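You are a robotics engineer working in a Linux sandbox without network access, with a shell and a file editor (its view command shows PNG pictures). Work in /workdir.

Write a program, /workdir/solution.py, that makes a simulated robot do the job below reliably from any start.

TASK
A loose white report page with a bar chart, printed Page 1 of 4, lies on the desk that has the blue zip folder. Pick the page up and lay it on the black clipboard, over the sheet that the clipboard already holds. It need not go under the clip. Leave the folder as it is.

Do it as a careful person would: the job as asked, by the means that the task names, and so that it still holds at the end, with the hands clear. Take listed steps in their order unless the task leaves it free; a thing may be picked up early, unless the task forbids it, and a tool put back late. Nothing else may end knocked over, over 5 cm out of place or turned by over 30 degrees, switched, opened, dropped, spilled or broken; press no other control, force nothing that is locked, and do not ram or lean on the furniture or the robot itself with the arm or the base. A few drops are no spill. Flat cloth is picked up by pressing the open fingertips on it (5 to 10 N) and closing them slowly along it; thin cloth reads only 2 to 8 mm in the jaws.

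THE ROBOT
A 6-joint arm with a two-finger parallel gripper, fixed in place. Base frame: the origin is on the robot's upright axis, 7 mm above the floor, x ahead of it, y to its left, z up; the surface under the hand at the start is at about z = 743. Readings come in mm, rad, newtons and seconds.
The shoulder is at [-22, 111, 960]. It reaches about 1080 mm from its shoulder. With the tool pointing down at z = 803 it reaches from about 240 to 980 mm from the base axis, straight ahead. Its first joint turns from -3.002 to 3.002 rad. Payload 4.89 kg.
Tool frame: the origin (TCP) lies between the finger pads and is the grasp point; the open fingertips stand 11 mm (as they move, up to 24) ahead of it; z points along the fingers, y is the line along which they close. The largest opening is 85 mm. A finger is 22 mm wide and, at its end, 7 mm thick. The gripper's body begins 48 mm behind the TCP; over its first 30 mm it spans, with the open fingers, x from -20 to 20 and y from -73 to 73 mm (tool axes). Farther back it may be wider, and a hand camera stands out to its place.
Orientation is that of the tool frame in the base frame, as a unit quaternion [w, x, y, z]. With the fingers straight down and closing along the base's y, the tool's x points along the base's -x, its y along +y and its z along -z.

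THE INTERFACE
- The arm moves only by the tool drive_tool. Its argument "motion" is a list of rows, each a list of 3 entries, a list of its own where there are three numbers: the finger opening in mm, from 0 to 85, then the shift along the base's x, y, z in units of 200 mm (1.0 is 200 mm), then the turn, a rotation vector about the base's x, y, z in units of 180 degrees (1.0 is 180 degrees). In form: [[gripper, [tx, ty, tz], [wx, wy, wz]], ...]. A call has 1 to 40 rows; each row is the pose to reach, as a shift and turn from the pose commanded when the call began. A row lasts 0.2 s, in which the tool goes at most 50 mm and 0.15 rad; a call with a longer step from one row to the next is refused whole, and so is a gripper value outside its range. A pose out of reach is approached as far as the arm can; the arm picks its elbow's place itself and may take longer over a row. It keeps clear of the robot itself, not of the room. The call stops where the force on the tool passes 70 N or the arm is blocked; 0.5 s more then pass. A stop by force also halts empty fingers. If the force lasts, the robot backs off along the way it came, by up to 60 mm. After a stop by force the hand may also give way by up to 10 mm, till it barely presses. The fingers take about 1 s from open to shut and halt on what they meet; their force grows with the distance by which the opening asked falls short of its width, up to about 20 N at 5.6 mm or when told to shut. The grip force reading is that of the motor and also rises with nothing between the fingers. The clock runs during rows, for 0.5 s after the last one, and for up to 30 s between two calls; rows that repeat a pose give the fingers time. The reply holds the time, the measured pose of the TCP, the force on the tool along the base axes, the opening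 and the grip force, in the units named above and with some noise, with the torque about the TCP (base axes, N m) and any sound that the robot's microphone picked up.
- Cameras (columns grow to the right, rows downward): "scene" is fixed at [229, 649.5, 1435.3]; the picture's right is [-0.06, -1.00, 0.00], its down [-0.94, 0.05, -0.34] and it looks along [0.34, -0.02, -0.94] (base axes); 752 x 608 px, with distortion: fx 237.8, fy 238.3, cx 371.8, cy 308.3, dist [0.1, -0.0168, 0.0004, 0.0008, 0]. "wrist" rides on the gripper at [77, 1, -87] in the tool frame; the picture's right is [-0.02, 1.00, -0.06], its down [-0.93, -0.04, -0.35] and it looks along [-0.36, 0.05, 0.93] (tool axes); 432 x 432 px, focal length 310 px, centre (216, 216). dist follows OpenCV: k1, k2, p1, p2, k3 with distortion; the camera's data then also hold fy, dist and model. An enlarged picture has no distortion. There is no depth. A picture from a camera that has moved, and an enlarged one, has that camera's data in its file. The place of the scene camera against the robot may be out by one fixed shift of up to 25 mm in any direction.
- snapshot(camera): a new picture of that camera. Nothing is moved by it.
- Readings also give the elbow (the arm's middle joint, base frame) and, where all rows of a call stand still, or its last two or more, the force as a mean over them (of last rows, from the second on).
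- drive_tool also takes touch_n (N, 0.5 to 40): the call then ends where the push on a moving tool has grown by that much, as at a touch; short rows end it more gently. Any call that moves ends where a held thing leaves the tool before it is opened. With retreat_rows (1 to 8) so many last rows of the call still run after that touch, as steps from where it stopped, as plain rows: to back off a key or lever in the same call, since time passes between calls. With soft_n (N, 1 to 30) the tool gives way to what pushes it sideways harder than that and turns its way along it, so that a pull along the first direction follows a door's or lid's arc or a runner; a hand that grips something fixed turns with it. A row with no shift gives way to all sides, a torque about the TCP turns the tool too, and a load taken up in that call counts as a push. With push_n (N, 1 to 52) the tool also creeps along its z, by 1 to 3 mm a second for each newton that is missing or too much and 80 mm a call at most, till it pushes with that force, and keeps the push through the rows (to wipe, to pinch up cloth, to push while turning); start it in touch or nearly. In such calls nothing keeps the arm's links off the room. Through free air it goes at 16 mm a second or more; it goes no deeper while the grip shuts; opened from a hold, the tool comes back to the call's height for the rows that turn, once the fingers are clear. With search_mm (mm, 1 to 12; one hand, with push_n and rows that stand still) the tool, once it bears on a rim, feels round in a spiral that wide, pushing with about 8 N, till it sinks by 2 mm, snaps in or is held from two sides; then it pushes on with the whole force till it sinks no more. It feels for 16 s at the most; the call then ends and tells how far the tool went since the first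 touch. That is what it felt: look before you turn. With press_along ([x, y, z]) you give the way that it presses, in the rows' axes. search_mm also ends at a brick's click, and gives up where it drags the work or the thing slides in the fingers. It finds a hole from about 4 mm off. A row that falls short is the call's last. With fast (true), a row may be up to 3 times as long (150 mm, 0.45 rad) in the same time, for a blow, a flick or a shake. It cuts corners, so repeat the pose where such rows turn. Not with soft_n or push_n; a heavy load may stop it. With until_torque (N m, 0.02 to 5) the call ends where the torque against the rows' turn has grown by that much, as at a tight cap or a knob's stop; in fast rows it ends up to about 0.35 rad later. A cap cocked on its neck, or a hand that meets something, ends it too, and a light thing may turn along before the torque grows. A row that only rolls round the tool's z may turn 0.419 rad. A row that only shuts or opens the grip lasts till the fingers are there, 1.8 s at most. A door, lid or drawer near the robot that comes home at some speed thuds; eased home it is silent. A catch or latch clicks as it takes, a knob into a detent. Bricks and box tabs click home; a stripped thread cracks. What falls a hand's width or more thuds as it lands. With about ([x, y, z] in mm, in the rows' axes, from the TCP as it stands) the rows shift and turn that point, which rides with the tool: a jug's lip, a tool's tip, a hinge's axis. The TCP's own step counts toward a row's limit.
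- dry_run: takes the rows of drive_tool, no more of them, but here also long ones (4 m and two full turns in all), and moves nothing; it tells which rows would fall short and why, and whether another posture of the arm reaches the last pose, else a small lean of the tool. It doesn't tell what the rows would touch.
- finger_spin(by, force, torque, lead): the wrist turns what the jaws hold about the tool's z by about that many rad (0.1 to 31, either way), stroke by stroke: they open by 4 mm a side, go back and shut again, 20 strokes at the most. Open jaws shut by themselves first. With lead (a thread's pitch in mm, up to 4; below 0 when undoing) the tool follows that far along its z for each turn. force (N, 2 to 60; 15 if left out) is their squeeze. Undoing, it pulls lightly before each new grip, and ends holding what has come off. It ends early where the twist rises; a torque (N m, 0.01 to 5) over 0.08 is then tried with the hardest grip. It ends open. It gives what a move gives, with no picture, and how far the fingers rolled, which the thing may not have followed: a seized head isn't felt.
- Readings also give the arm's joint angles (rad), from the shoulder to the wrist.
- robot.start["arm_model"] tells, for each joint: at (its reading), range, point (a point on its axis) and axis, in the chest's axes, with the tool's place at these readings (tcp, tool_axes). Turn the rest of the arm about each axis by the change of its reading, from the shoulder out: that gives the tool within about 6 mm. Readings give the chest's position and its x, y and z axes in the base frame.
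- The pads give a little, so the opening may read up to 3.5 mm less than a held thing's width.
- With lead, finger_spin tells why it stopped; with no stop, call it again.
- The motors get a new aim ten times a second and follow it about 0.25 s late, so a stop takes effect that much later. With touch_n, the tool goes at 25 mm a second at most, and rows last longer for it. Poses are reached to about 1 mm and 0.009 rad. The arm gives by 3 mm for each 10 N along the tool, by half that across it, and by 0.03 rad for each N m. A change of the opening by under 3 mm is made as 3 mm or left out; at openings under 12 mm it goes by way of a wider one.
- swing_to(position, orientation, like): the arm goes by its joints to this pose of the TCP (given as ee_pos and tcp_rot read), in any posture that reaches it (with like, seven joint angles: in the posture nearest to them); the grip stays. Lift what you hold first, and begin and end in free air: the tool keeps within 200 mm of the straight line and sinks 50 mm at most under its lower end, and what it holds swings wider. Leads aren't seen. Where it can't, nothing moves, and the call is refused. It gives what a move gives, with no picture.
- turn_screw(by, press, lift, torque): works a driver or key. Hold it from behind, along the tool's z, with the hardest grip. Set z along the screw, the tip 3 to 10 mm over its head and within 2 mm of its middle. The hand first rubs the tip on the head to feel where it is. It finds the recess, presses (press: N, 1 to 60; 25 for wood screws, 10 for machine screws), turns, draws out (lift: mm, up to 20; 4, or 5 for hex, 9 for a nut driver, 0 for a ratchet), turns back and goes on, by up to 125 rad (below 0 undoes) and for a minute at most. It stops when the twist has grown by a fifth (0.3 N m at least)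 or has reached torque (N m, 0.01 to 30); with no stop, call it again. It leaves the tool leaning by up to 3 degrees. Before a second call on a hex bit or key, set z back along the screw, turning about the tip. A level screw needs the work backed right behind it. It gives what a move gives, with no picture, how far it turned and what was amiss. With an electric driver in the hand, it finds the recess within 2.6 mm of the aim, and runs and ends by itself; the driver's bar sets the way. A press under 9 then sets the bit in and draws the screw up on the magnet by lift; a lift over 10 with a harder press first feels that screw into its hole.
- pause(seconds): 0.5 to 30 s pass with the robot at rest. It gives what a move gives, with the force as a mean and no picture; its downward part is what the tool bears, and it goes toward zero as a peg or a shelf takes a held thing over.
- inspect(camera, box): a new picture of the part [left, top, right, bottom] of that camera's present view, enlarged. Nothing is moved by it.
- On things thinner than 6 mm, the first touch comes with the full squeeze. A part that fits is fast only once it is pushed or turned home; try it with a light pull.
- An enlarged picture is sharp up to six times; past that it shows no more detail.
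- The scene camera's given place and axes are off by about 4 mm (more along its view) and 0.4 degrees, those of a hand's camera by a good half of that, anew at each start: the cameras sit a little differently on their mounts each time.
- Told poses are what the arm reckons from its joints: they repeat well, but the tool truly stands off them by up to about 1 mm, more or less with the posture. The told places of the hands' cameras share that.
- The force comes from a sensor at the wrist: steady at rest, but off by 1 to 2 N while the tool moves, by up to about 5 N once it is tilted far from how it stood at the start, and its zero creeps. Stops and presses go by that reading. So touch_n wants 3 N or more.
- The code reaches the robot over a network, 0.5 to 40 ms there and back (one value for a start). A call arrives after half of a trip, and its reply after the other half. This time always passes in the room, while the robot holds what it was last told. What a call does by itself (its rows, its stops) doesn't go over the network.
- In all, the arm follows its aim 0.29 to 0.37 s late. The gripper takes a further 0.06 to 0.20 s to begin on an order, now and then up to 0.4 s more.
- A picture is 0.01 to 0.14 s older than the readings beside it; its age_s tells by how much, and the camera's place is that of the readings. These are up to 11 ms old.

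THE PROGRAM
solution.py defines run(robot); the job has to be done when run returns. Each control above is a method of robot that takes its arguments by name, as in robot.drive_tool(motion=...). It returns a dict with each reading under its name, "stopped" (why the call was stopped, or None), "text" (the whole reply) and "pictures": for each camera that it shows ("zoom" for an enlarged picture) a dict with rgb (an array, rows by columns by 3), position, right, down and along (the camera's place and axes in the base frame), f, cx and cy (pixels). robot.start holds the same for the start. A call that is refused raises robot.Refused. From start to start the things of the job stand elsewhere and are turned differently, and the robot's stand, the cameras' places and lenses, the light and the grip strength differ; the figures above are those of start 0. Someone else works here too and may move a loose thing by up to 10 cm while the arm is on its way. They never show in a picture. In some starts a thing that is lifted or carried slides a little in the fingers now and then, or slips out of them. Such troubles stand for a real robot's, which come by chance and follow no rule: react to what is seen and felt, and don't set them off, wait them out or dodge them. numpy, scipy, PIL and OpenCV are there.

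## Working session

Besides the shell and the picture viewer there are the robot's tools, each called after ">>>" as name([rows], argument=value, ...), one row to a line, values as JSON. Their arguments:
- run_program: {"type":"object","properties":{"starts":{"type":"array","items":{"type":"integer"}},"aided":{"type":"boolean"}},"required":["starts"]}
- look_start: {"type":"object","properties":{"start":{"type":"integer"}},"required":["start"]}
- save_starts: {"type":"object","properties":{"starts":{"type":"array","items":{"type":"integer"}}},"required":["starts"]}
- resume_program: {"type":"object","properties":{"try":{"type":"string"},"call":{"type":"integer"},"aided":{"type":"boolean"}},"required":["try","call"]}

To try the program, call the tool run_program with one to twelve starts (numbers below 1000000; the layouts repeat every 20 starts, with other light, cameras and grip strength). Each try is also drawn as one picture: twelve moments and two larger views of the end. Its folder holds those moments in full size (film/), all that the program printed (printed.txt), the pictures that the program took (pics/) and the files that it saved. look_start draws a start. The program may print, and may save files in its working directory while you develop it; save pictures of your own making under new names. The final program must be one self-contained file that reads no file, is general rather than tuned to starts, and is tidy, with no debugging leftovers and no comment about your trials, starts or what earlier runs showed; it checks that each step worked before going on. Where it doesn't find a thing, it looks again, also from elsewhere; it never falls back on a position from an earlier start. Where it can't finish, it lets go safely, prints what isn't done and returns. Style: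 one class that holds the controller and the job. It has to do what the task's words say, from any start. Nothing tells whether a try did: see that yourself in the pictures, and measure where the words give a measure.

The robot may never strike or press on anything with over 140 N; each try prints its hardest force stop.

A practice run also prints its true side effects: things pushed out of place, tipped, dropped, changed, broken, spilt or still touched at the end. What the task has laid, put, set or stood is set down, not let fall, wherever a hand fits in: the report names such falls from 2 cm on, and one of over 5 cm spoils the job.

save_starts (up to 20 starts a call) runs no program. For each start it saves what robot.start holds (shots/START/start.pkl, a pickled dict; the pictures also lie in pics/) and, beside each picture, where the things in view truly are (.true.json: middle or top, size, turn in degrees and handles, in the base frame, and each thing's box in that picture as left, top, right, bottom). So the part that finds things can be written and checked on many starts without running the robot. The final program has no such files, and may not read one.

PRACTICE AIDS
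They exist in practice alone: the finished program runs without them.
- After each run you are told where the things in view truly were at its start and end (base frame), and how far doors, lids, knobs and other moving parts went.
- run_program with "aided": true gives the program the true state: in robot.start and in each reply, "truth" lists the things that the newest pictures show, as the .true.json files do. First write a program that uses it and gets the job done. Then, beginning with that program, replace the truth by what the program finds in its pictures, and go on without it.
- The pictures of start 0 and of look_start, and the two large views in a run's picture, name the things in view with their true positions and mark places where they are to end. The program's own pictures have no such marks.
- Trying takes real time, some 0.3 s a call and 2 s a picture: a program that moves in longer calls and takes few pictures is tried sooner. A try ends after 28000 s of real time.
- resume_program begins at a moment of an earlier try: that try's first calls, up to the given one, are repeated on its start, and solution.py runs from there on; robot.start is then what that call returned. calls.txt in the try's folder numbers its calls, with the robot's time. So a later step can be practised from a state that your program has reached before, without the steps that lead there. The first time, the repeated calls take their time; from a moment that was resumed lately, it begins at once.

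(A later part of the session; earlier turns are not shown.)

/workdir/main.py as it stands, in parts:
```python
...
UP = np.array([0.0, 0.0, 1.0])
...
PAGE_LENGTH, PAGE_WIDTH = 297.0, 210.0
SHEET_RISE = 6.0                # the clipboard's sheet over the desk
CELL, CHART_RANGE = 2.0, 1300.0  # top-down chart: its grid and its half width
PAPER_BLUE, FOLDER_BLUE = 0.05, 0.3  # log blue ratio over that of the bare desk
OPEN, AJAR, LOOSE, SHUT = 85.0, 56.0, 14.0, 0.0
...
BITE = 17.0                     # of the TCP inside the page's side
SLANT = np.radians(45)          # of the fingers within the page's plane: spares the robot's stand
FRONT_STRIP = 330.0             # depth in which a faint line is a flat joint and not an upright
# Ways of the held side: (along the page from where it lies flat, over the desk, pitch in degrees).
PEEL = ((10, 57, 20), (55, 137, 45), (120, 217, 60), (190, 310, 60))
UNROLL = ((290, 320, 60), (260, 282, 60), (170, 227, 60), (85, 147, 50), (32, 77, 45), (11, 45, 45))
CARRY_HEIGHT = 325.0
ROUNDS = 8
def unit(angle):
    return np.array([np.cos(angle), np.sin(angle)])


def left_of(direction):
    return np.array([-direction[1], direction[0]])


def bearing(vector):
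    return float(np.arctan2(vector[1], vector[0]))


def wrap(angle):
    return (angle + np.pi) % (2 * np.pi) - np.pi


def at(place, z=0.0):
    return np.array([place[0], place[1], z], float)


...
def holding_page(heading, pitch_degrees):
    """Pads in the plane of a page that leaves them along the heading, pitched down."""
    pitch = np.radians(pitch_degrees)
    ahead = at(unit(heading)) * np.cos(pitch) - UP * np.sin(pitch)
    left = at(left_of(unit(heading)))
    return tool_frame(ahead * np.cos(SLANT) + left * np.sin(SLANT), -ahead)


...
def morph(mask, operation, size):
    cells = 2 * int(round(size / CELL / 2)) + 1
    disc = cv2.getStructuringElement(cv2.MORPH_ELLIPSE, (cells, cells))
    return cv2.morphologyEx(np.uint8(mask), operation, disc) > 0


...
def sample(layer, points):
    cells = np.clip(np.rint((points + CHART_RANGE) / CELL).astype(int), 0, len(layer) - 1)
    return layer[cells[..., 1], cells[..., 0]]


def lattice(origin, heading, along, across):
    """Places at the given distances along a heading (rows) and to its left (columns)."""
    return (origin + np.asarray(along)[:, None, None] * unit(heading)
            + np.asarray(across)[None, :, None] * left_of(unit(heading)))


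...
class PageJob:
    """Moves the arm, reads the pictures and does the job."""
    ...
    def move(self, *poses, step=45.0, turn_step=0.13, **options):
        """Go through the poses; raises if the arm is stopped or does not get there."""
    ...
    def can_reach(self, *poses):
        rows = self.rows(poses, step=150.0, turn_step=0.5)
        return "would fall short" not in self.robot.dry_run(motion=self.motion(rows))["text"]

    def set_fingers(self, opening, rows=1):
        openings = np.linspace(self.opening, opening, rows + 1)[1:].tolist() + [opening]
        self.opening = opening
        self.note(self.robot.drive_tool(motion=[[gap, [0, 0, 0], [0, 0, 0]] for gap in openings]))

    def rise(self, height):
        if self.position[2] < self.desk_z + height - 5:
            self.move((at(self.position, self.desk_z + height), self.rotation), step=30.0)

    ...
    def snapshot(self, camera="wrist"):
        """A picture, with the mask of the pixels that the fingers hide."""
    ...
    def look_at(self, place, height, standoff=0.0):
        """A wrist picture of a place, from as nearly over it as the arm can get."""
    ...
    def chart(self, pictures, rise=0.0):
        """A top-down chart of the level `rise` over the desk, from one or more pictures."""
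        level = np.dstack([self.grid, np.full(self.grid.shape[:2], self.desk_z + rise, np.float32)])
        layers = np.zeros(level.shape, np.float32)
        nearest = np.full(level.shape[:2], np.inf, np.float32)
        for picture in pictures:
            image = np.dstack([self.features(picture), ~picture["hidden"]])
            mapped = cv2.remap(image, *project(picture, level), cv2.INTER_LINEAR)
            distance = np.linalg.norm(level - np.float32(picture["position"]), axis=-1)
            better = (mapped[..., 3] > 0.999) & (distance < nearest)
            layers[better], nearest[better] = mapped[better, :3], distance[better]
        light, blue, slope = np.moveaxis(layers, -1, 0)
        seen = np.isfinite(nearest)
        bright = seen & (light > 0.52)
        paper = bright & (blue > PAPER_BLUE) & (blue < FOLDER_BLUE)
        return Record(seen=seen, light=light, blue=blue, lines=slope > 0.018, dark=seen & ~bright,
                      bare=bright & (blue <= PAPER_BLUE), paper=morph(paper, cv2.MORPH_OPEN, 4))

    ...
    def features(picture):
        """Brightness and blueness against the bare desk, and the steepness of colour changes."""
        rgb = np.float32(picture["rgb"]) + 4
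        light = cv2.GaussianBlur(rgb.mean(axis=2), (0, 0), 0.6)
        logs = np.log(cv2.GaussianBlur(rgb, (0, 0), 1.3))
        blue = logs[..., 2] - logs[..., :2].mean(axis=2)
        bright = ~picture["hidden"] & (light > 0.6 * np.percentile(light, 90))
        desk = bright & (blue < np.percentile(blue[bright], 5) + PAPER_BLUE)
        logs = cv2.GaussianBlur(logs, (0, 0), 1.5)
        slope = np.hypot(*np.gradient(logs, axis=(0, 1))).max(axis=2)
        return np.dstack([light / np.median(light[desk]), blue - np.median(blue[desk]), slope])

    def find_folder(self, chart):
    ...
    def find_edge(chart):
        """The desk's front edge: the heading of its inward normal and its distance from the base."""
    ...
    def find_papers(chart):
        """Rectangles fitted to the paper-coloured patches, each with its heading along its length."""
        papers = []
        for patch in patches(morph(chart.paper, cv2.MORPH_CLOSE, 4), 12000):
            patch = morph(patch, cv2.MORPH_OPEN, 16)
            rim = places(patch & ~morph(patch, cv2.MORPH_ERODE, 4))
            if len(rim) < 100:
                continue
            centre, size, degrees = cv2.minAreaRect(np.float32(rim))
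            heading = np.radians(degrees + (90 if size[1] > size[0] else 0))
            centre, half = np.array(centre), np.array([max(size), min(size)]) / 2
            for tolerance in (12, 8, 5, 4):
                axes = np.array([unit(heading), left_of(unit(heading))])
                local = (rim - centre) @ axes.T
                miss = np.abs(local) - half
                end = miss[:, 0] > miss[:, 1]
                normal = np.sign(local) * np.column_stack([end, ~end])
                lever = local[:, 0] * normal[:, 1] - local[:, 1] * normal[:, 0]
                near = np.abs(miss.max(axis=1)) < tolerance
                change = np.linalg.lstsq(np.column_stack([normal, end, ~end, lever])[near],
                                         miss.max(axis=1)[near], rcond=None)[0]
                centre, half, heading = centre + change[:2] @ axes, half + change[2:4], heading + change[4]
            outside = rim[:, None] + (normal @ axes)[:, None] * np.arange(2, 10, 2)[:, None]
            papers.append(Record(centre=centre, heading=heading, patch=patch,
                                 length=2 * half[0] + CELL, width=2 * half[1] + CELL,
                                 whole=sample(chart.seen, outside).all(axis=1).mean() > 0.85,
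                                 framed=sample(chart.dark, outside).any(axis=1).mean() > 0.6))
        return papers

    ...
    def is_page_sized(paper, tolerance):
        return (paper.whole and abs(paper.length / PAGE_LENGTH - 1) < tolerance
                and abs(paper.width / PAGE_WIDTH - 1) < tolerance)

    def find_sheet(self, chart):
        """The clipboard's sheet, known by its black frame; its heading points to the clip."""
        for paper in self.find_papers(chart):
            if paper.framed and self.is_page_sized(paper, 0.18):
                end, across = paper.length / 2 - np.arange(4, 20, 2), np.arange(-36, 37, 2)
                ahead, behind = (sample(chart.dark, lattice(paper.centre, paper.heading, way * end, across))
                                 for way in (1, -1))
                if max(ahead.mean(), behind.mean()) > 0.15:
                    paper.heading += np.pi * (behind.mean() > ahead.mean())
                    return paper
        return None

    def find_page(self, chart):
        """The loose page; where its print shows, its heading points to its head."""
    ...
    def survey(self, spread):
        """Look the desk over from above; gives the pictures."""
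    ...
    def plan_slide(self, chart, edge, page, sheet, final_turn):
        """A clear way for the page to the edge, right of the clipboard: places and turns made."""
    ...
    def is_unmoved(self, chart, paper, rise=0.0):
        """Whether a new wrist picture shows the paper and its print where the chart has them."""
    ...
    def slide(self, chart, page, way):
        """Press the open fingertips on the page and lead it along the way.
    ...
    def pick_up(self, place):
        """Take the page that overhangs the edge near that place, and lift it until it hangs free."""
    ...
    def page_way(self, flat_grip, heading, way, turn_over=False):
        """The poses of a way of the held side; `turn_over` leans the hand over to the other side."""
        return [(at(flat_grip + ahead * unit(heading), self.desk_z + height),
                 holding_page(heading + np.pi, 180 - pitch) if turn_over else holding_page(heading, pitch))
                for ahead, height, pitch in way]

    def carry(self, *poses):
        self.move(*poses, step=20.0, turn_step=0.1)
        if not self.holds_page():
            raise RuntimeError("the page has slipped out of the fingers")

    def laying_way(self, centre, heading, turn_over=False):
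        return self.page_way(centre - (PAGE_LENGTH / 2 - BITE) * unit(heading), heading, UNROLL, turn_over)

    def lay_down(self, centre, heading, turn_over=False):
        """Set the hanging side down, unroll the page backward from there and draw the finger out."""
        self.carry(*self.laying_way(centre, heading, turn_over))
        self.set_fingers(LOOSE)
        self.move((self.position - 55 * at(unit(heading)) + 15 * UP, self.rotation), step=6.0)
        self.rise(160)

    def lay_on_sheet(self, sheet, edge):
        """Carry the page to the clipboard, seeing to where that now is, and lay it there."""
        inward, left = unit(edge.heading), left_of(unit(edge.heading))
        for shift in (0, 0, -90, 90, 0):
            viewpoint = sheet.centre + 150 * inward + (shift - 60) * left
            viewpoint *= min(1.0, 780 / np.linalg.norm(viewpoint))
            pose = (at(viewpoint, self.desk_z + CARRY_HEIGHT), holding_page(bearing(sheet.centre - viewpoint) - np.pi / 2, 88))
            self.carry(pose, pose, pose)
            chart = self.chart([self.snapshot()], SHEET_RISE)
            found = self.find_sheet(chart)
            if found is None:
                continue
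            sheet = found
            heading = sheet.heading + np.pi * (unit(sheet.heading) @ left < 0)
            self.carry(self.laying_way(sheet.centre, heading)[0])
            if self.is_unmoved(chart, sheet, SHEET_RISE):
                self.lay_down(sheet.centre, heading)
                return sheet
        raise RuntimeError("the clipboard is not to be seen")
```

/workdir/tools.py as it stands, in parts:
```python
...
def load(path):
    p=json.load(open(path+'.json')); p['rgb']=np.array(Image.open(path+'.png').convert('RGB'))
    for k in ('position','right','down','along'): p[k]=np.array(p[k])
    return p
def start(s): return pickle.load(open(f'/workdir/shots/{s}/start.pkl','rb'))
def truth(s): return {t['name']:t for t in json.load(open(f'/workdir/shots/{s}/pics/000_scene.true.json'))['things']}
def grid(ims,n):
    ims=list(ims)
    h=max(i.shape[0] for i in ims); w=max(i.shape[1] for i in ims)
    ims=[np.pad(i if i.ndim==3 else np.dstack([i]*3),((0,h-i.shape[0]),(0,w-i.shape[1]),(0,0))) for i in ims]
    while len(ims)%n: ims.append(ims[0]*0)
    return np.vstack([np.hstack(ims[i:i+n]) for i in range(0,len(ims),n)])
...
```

View /workdir/v/s.png

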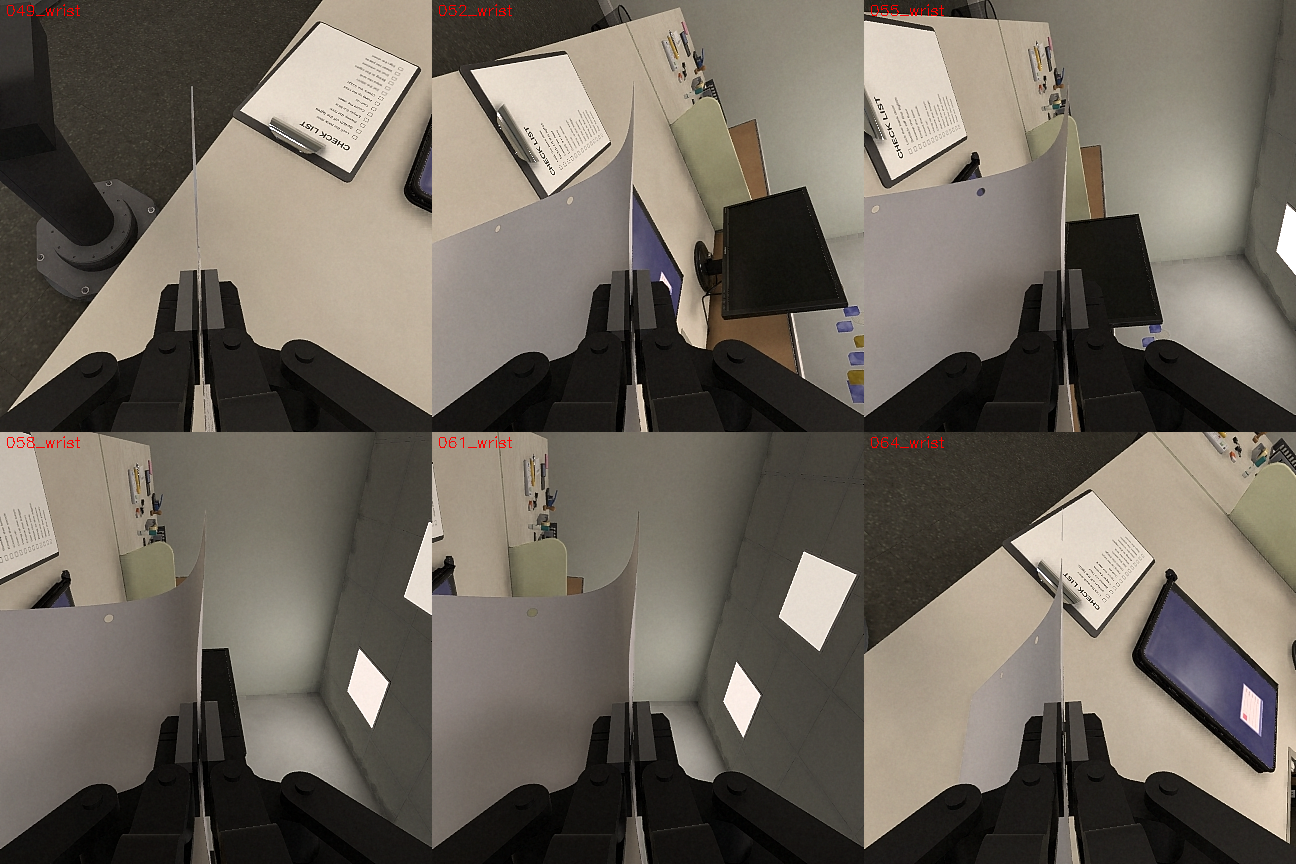

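```bash
cd /workdir; cat > reach.py <<'E'
from tools import *
from main import *
def stretch(p,R):
    z=R.apply([0,0,1]); W=p-242*z-np.array([60,0,960])
    a=bearing(W)-np.arcsin(134/np.hypot(*W[:2])); r=at(unit(a)); l=at(left_of(unit(a)))
    ax=np.cross(z,l); s=np.linalg.norm(ax); w1=W-100*ax/s
    return int(np.hypot(w1@r,w1[2])), round(s,2)
if __name__=='__main__':
  for s in range(20):
    c=truth(s)['clipboard']; C=np.array(c['centre'][:2]); h=np.radians((c['yaw']+90)%180); z=c['foot_top_z'][0]
    out=[]
    for ah,hh,b in ((290,320,60),(260,305,25),(245,285,0),(190,285,0),(170,227,40),(11,45,45)):
        out.append(stretch(at(C+unit(h)*(ah-131.5),z+hh),holding_page(h,b))[0])
    print(s,round(np.degrees(h)),out,stretch(at(C+unit(h)*(ah-131.5),z+hh),holding_page(h,b))[1])
E
python3 reach.py
```

```text
0 128 [771, 712, 731, 705, 658, 578] 0.84
1 127 [781, 730, 744, 722, 678, 606] 0.86
2 135 [802, 742, 763, 737, 688, 607] 0.82
3 143 [699, 660, 664, 652, 616, 565] 0.95
4 126 [755, 701, 714, 691, 648, 571] 0.86
5 133 [775, 744, 753, 743, 704, 662] 0.94
6 162 [850, 821, 832, 821, 780, 737] 0.93
7 123 [818, 736, 774, 740, 681, 579] 0.73
8 125 [799, 746, 762, 739, 694, 619] 0.85
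9 150 [765, 732, 741, 730, 691, 646] 0.94
10 132 [777, 703, 731, 700, 647, 551] 0.78
11 118 [726, 650, 676, 644, 593, 495] 0.79
12 123 [735, 652, 686, 652, 595, 493] 0.76
13 142 [880, 817, 844, 816, 763, 677] 0.78
14 159 [674, 664, 668, 674, 639, 635] 1.0
15 125 [741, 666, 695, 663, 610, 515] 0.78
16 139 [771, 708, 730, 702, 654, 570] 0.82
17 137 [789, 736, 754, 731, 685, 613] 0.85
18 149 [742, 716, 723, 717, 680, 648] 0.96
19 139 [695, 663, 667, 659, 623, 583] 0.96
```

```bash
cd /workdir; python3 - <<'E'
s=open('main.py').read()
s=s.replace("SLANT = np.radians(45) ","SLANT = np.radians(35) ")
s=s.replace("""PEEL = ((10, 57, 20), (55, 137, 45), (120, 217, 60), (190, 310, 60))
UNROLL = ((290, 320, 60), (260, 282, 60), (170, 227, 60), (85, 147, 50), (32, 77, 45), (11, 45, 45))
CARRY_HEIGHT = 325.0""","""PEEL = ((10, 57, 20), (55, 137, 45), (125, 217, 60), (220, 310, 70))
UNROLL = ((270, 305, 35), (250, 268, 35), (170, 222, 45), (85, 147, 50), (32, 77, 45), (11, 45, 45))
CARRY_HEIGHT = 320.0""")
i=s.index("    def laying_way(")
s=s[:i]+'''    def laying_way(self, centre, heading, turn_over=False):
        """The poses that lay the page down there; at the arm's limit it is set down short and pushed on."""
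        flat_grip = centre - (PAGE_LENGTH / 2 - BITE) * unit(heading)
        for share in (1.0, 0.9, 0.75, 0.6):
            way = [(ahead * share, height, pitch) for ahead, height, pitch in UNROLL]
            poses = self.page_way(flat_grip, heading, way, turn_over)
            if self.can_reach(*poses):
                return poses
        raise RuntimeError("the place for the page is out of reach")

    def lay_down(self, poses, heading):
        """Set the hanging side down, unroll the page backward from there and draw the finger out."""
        self.carry(*poses)
        self.set_fingers(LOOSE)
        self.move((self.position - 55 * at(unit(heading)) + 15 * UP, self.rotation), step=6.0)
        self.rise(160)

    def lay_on_sheet(self, sheet, edge):
        """Carry the page to the clipboard, seeing where that now is, and lay it there."""
        inward, left = unit(edge.heading), left_of(unit(edge.heading))
        for distance in (330, 430, 240, 330):
            viewpoint = sheet.centre + 110 * inward - distance * left
            facing = bearing(sheet.centre - viewpoint) - np.pi / 2
            pose = (at(viewpoint, self.desk_z + CARRY_HEIGHT), holding_page(facing, 90))
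            self.carry(*[pose] * 6)
            chart = self.chart([self.snapshot()], SHEET_RISE)
            chart.paper = morph(chart.paper, cv2.MORPH_CLOSE, 12)  # the page, edge on, cuts the view
            found = self.find_sheet(chart)
            if found is None:
                continue
            sheet = found
            heading = sheet.heading + np.pi * (unit(sheet.heading) @ left < 0)
            poses = self.laying_way(sheet.centre, heading)
            self.carry(*poses[:1] * 3)
            if self.is_unmoved(chart, sheet, SHEET_RISE):
                self.lay_down(poses[1:], heading)
                return sheet
        raise RuntimeError("the clipboard is not to be seen")

    def lies_on(self, sheet):
        """Whether the page is seen on the clipboard, standing out from it nowhere by much."""
        chart = self.chart([self.look_at(sheet.centre, 430)], SHEET_RISE)
        return True

    # ---------------------------------------------------------------- the job

    def attempt(self, spread):
        """One go at the job from however things lie; True once the page is seen in place."""
        pictures = self.survey(spread)
        chart = self.chart(pictures)
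        page, edge = self.find_page(chart), self.find_edge(chart)
        sheet = self.find_sheet(self.chart(pictures, SHEET_RISE))
        for thing, name in ((page, "page"), (sheet, "clipboard"), (edge, "desk's edge")):
            if thing is None:
                raise RuntimeError(f"the {name} is not to be seen")
        pictures.append(self.look_at(page.centre, 380, 100))
        chart = self.chart(pictures[-1:])
        page = self.find_page(chart)
        if page is None or not self.is_page_sized(page, 0.08):
            raise RuntimeError("the page is not seen lying flat")

        # The side that is taken ends at the clipboard's right end.
        clip_on_right = unit(sheet.heading) @ left_of(unit(edge.heading)) < 0
        way = self.plan_slide(self.chart(pictures), edge, page, sheet, np.pi * clip_on_right)
        if not self.slide(chart, page, way):
            return False
        self.pick_up(way[-1][0])
        sheet = self.lay_on_sheet(sheet, edge)
        self.set_fingers(OPEN)
        return self.lies_on(sheet)

    def run(self):
        self.attempt((18, -12, -42))


def run(robot):
    PageJob(robot).run()
'''
open('main.py','w').write(s)
E
cat > off.py <<'E'
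import glob,time,re
from tools import *
import main
from main import *
def job():
    return PageJob(Record(start=start(0)))
def pic(J,f,gap=85.):
    p=load(f[:-4] if f.endswith('.png') else f)
    # recover the tool pose from the run's start picture
    p0=load(f.rsplit('/',1)[0]+'/000_wrist'); s=int(re.search(r'start(\d+)',f).group(1))%20
    R0=Rotation.from_quat(np.roll(start(s)['tcp_rot'],-1)); A=lambda q:Rotation.from_matrix(np.c_[q['right'],q['down'],q['along']])
    J.rotation=A(p)*A(p0).inv()*R0; J.position=p['position']-J.rotation.apply(R0.inv().apply(p0['position']-start(s)['ee_pos']))
    J.reply={'finger_gap':gap}; J.opening=gap
    J.robot.snapshot=lambda camera:{'pictures':{camera:p}}
    return J.snapshot('scene' if 'scene' in f else 'wrist')
def draw(ch,recs=(),edge=None):
    im=np.dstack([np.clip(ch.light*170,0,255)]*3).astype(np.uint8)
    im[ch.paper,2]=255; im[ch.lines&ch.bare,0]=255; im[ch.dark,1]+=30
    px=lambda P:np.int32((np.array(P)+CHART_RANGE)/CELL)
    for r in recs:
        if r is None: continue
        c=lattice(r.centre,r.heading,[-r.length/2,r.length/2],[-r.width/2,r.width/2]).reshape(4,2)[[0,1,3,2]]
        cv2.polylines(im,[px(c)],True,(255,255,0),1); cv2.line(im,px(r.centre),px(r.centre+unit(r.heading)*r.length/2),(255,0,0),2)
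    if edge:
        n=unit(edge.heading); cv2.line(im,px(n*edge.distance+left_of(n)*1000),px(n*edge.distance-left_of(n)*1000),(0,255,0),1)
    return im[500:,420:1250][::-1]
E
cat > t1.py <<'E'
from off import *
J=job(); ims=[]
for s in range(20):
    J.robot.snapshot=lambda camera:start(s); f=J.find_folder(J.chart([J.snapshot('scene')])); print(s,None if f is None else (f.round(),round(np.degrees(bearing(f)))),end='; ')
print()
for r in sorted(glob.glob('runs/007_*')):
    s=int(r.split('start')[1])%20; T=truth(s); J.desk_z=T['clipboard']['foot_top_z'][0]+1
    P=[pic(J,f) for f in sorted(glob.glob(r+'/pics/*wrist.png'))[1:]]
    t=time.time()
    ch=J.chart(P[:3]); t1=time.time(); pg=J.find_page(ch); e=J.find_edge(ch); sh=J.find_sheet(J.chart(P[:3],6)); pg2=J.find_page(J.chart(P[3:4])); sh2=J.find_sheet(J.chart(P[4:],6))
    oc=np.array(T['report page']['own_corners']); ph=bearing(oc[2]+oc[3]-oc[1]-oc[0]); chh=np.radians(T['clipboard']['yaw']+90)
    def d(x,c,h):
        if x is None: return None
        v=x.centre-c[:2]; return '(%.0f %.0f %.1fdeg %.0fx%.0f %s)'%(v@unit(h),v@left_of(unit(h)),np.degrees(wrap(x.heading-h)),x.length,x.width,x.whole)
    print(s,d(pg2,oc.mean(0),ph),pg2.face_up,d(sh,T['clipboard']['centre'],chh),d(sh2,T['clipboard']['centre'],chh),T['clipboard']['size'][1],'edge %.1f %.0f'%(np.degrees(e.heading),e.distance),'%.1f %.1f'%(t1-t,time.time()-t1))
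    J.can_reach=lambda *a:True
    sh=sh or sh2; ch=J.chart(P[:4]); t=time.time()
    way=J.plan_slide(ch,e,pg2,sh,np.pi*(unit(sh.heading)@left_of(unit(e.heading))<0)); print('   ',len(way),'%.1f'%(time.time()-t),round(way[-1][0]@left_of(unit(e.heading))))
    ims.append(cv2.resize(draw(ch,[sh]+[Record(centre=p,heading=pg2.heading+t,length=297,width=210) for p,t in way[::-3]],e),None,fx=.45,fy=.45,interpolation=cv2.INTER_AREA))
Image.fromarray(grid(ims,4)).save('v/s.png')
E
python3 t1.py
```

```text
0 None; 1 (array([541., 811.]), 56); 2 (array([346., 919.]), 69); 3 (array([372., 851.]), 66); 4 (array([457., 884.]), 63); 5 (array([525., 843.]), 58); 6 (array([338., 941.]), 70); 7 (array([424., 892.]), 65); 8 (array([545., 791.]), 55); 9 (array([399., 891.]), 66); 10 (array([315., 941.]), 72); 11 (array([380., 929.]), 68); 12 (array([361., 838.]), 67); 13 (array([319., 968.]), 72); 14 (array([331., 903.]), 70); 15 (array([297., 947.]), 73); 16 (array([309., 878.]), 71); 17 (array([316., 783.]), 68); 18 (array([473., 849.]), 61); 19 (array([338., 885.]), 69); 
10 (-1 -4 0.3deg 301x213 True) True None None 318.0 edge 48.9 319 0.3 0.7Traceback (most recent call last):
  File "/workdir/t1.py", line 18, in <module>
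    way=J.plan_slide(ch,e,pg2,sh,np.pi*(unit(sh.heading)@left_of(unit(e.heading))<0)); print('   ',len(way),'%.1f'%(time.time()-t),round(way[-1][0]@left_of(unit(e.heading))))
                                             ^^^^^^^^^^
AttributeError: 'NoneType' object has no attribute 'heading'
```

View /workdir/v/s.png

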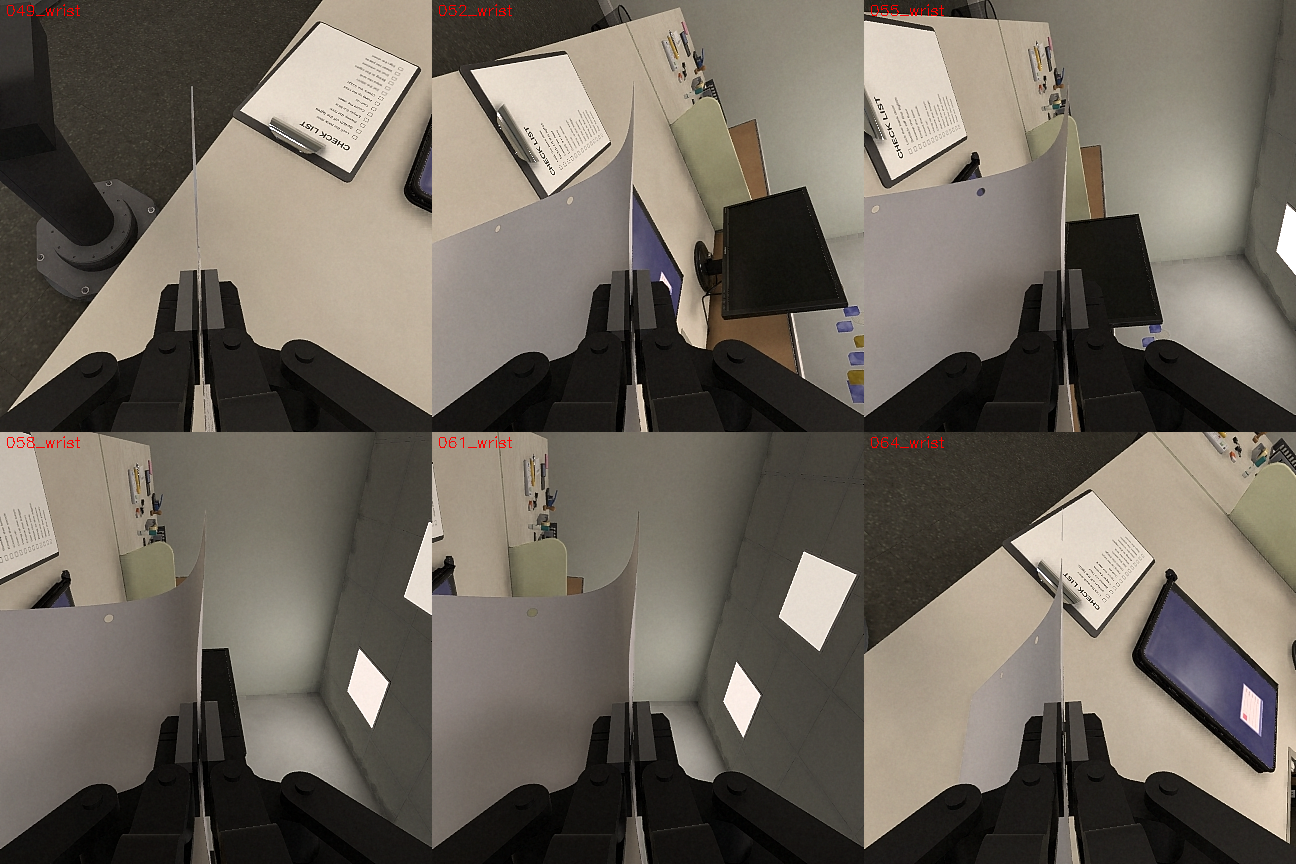

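```bash
cd /workdir; cat > t2.py <<'E'
from off import *
J=job(); ims=[]
for r in sorted(glob.glob('runs/007_*')):
    s=int(r.split('start')[1])%20; T=truth(s); J.desk_z=T['clipboard']['foot_top_z'][0]+1
    P=[pic(J,f) for f in sorted(glob.glob(r+'/pics/*wrist.png'))[-1:]]
    ch=J.chart(P,6); print(s,[(p.centre.round(),round(p.length),round(p.width),bool(p.whole),bool(p.framed)) for p in J.find_papers(ch)])
    L=lattice(np.array(T['clipboard']['centre'][:2]),np.radians(T['clipboard']['yaw']+90),np.arange(190,-190,-1.2),np.arange(150,-150,-1.2))
    im=np.dstack([np.clip(ch.light*170,0,255)]*3).astype(np.uint8); im[ch.paper,2]=255; im[ch.dark,0]+=60
    ims.append(sample(im,L))
Image.fromarray(grid(ims,6)).save('v/s.png')
E
python3 t2.py
```

```text
10 [(array([ 33., 639.]), 298, 213, True, True)]
13 [(array([ 32., 735.]), 243, 206, False, False)]
14 [(array([227., 452.]), 287, 205, True, True)]
15 [(array([ 88., 612.]), 318, 226, True, True)]
17 [(array([102., 637.]), 283, 202, True, True)]
19 [(array([239., 480.]), 297, 212, True, True)]
2 [(array([ 92., 645.]), 313, 223, True, True)]
3 [(array([159., 506.]), 298, 212, True, True)]
5 [(array([305., 547.]), 279, 198, True, True)]
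11 [(array([152., 585.]), 278, 198, True, True)]
6 [(array([ 30., 673.]), 312, 221, True, True)]
8 [(array([235., 618.]), 285, 203, True, True)]
```

View /workdir/v/s.png

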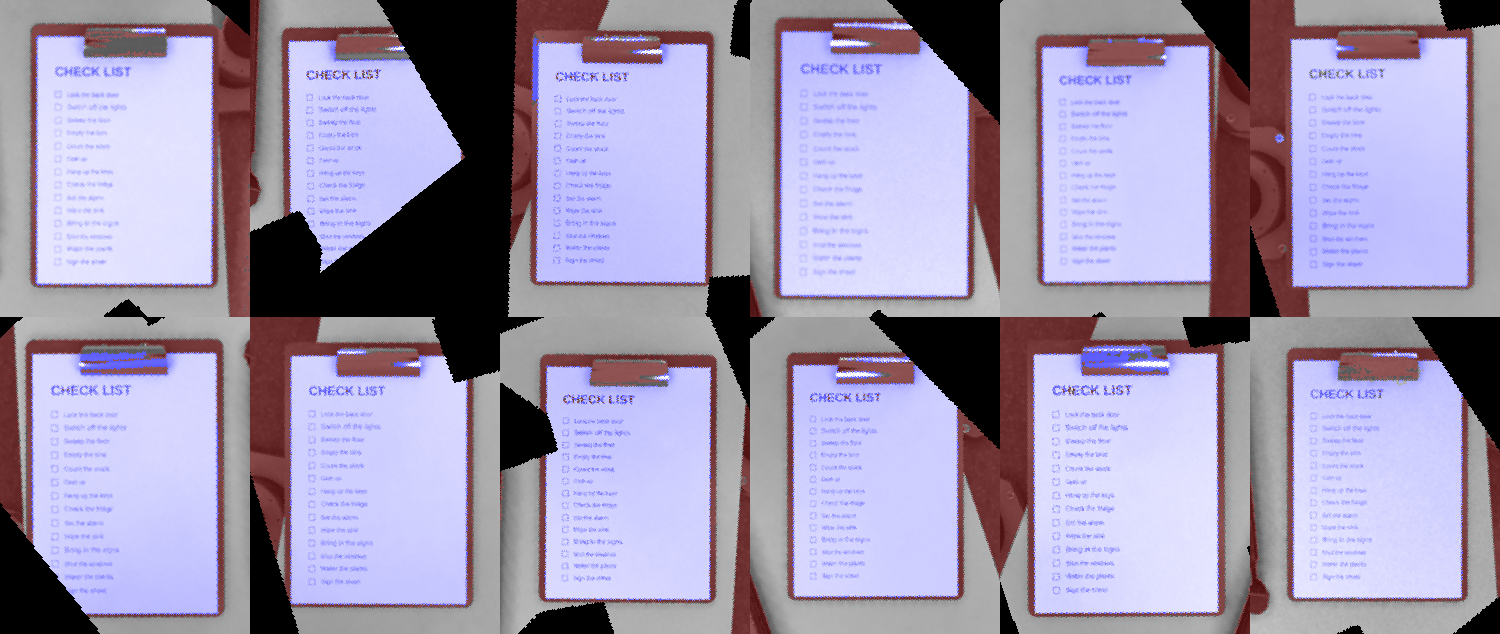

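```bash
cd /workdir; python3 - <<'E'
s=open('main.py').read()
s=s.replace("""        desk = bright & (blue < np.percentile(blue[bright], 5) + PAPER_BLUE)""","""        desk = bright & (np.abs(blue - np.percentile(blue[bright], 25)) < PAPER_BLUE)""")
s=s.replace("paper = bright & (blue > PAPER_BLUE)","paper = (light > 0.62) & (blue > PAPER_BLUE)")
s=s.replace("""            papers.append(Record(centre=centre, heading=heading, patch=patch,""","""            light = np.median(chart.light[patch])
            frame = sample(chart.seen & (chart.light < 0.6 * light), outside)
            papers.append(Record(centre=centre, heading=heading, patch=patch, light=light,""")
s=s.replace("framed=sample(chart.dark, outside).any(axis=1).mean() > 0.6","framed=frame.any(axis=1).mean() > 0.6")
s=s.replace("""                ahead, behind = (sample(chart.dark, lattice(paper.centre, paper.heading, way * end, across))
                                 for way in (1, -1))
                if max(ahead.mean(), behind.mean()) > 0.15:
                    paper.heading += np.pi * (behind.mean() > ahead.mean())
""","""                metal = chart.seen & (np.abs(chart.light / paper.light - 1) > 0.3)
                ahead, behind = (sample(metal, lattice(paper.centre, paper.heading, way * end, across)).mean()
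                                 for way in (1, -1))
                paper.dbg=(round(ahead,2),round(behind,2))
                if abs(ahead - behind) > 0.1:
                    paper.heading += np.pi * (behind > ahead)
""")
s=s.replace("length=2 * half[0] + CELL, width=2 * half[1] + CELL","length=2 * half[0], width=2 * half[1]")
open('main.py','w').write(s)
E
sed -i "s/x.width,x.whole)/x.width,str(getattr(x,'dbg','')).replace('np.float64',''))/" t1.py; python3 t1.py
```

```text
0 (array([477., 842.]), 60); 1 (array([541., 812.]), 56); 2 (array([347., 919.]), 69); 3 (array([372., 851.]), 66); 4 (array([457., 884.]), 63); 5 (array([526., 844.]), 58); 6 (array([338., 941.]), 70); 7 (array([424., 893.]), 65); 8 (array([546., 791.]), 55); 9 (array([399., 891.]), 66); 10 (array([315., 941.]), 72); 11 (array([381., 930.]), 68); 12 (array([361., 838.]), 67); 13 (array([320., 969.]), 72); 14 (array([332., 903.]), 70); 15 (array([299., 950.]), 73); 16 (array([310., 879.]), 71); 17 (array([316., 783.]), 68); 18 (array([473., 849.]), 61); 19 (array([338., 885.]), 69); 
10 (-1 -4 0.3deg 299x211 ) True (-2 1 -0.1deg 296x210 ((0.0), (1.0))) (-2 1 -0.1deg 296x210 ((0.0), (1.0))) 318.0 edge 42.0 318 0.3 0.7
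    30 0.2 75
13 (7 -1 0.4deg 279x209 ) True (-4 -0 0.7deg 289x205 ((0.0), (0.95))) None 314.0 edge 48.5 399 0.3 0.7
    50 0.2 -210
14 (-3 1 -0.1deg 297x211 ) True (-6 5 -0.3deg 282x201 ((1.0), (0.0))) (-5 4 -0.4deg 284x201 ((0.96), (0.0))) 307.0 edge 47.4 399 0.3 0.6
    74 0.2 -390
15 (0 -1 0.1deg 296x209 ) True (-6 1 -0.2deg 317x225 ((0.0), (1.0))) (-7 1 -0.3deg 315x224 ((0.0), (0.91))) 342.0 edge 50.4 420 0.3 0.6
    28 0.2 -210
17 (0 1 0.2deg 300x212 ) True (-8 -1 0.4deg 280x200 ((0.0), (1.0))) (-7 -1 0.4deg 281x199 ((0.0), (1.0))) 301.0 edge 44.7 411 0.3 0.7
    28 0.2 -210
19 (5 1 0.3deg 300x212 ) True (-3 -5 0.3deg 299x210 ((1.0), (0.0))) (-5 -5 0.3deg 295x209 ((1.0), (0.0))) 320.0 edge 51.7 428 0.3 0.6
    29 0.2 -270
2 (-1 -2 0.2deg 297x210 ) True (-10 1 0.3deg 311x221 ((0.95), (0.0))) (-10 1 0.5deg 311x220 ((1.0), (0.0))) 336.0 edge 47.6 411 0.3 0.7
    28 0.2 -225
3 (5 -0 -0.2deg 301x212 ) True (-5 -4 0.1deg 297x210 ((1.0), (0.0))) (-6 -4 -0.1deg 295x210 ((0.98), (0.0))) 319.0 edge 42.6 353 0.3 0.7
    28 0.2 -210
5 (-3 3 0.0deg 295x209 ) True (-9 -3 0.0deg 277x197 ((0.0), (1.0))) (-9 -3 -0.4deg 276x195 ((0.0), (0.98))) 301.0 edge 39.7 445 0.3 0.6
    30 0.2 -225
11 (0 1 0.1deg 290x206 ) True (-6 -1 0.4deg 279x198 ((0.0), (1.0))) (-6 0 0.2deg 276x195 ((0.0), (0.92))) 304.0 edge 46.6 421 0.3 0.6
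    28 0.2 -225
6 (0 -3 0.1deg 298x211 ) True (-11 0 0.3deg 307x219 ((0.74), (0.0))) (-9 -1 0.3deg 309x219 ((0.89), (0.0))) 334.0 edge 51.0 437 0.3 0.7
    28 0.2 -210
8 (-3 1 0.1deg 295x209 ) True (-4 -3 -0.0deg 284x201 ((0.0), (0.9))) (-5 -2 -0.0deg 283x201 ((0.0), (1.0))) 308.0 edge 39.0 434 0.3 0.6
    28 0.2 -210
```

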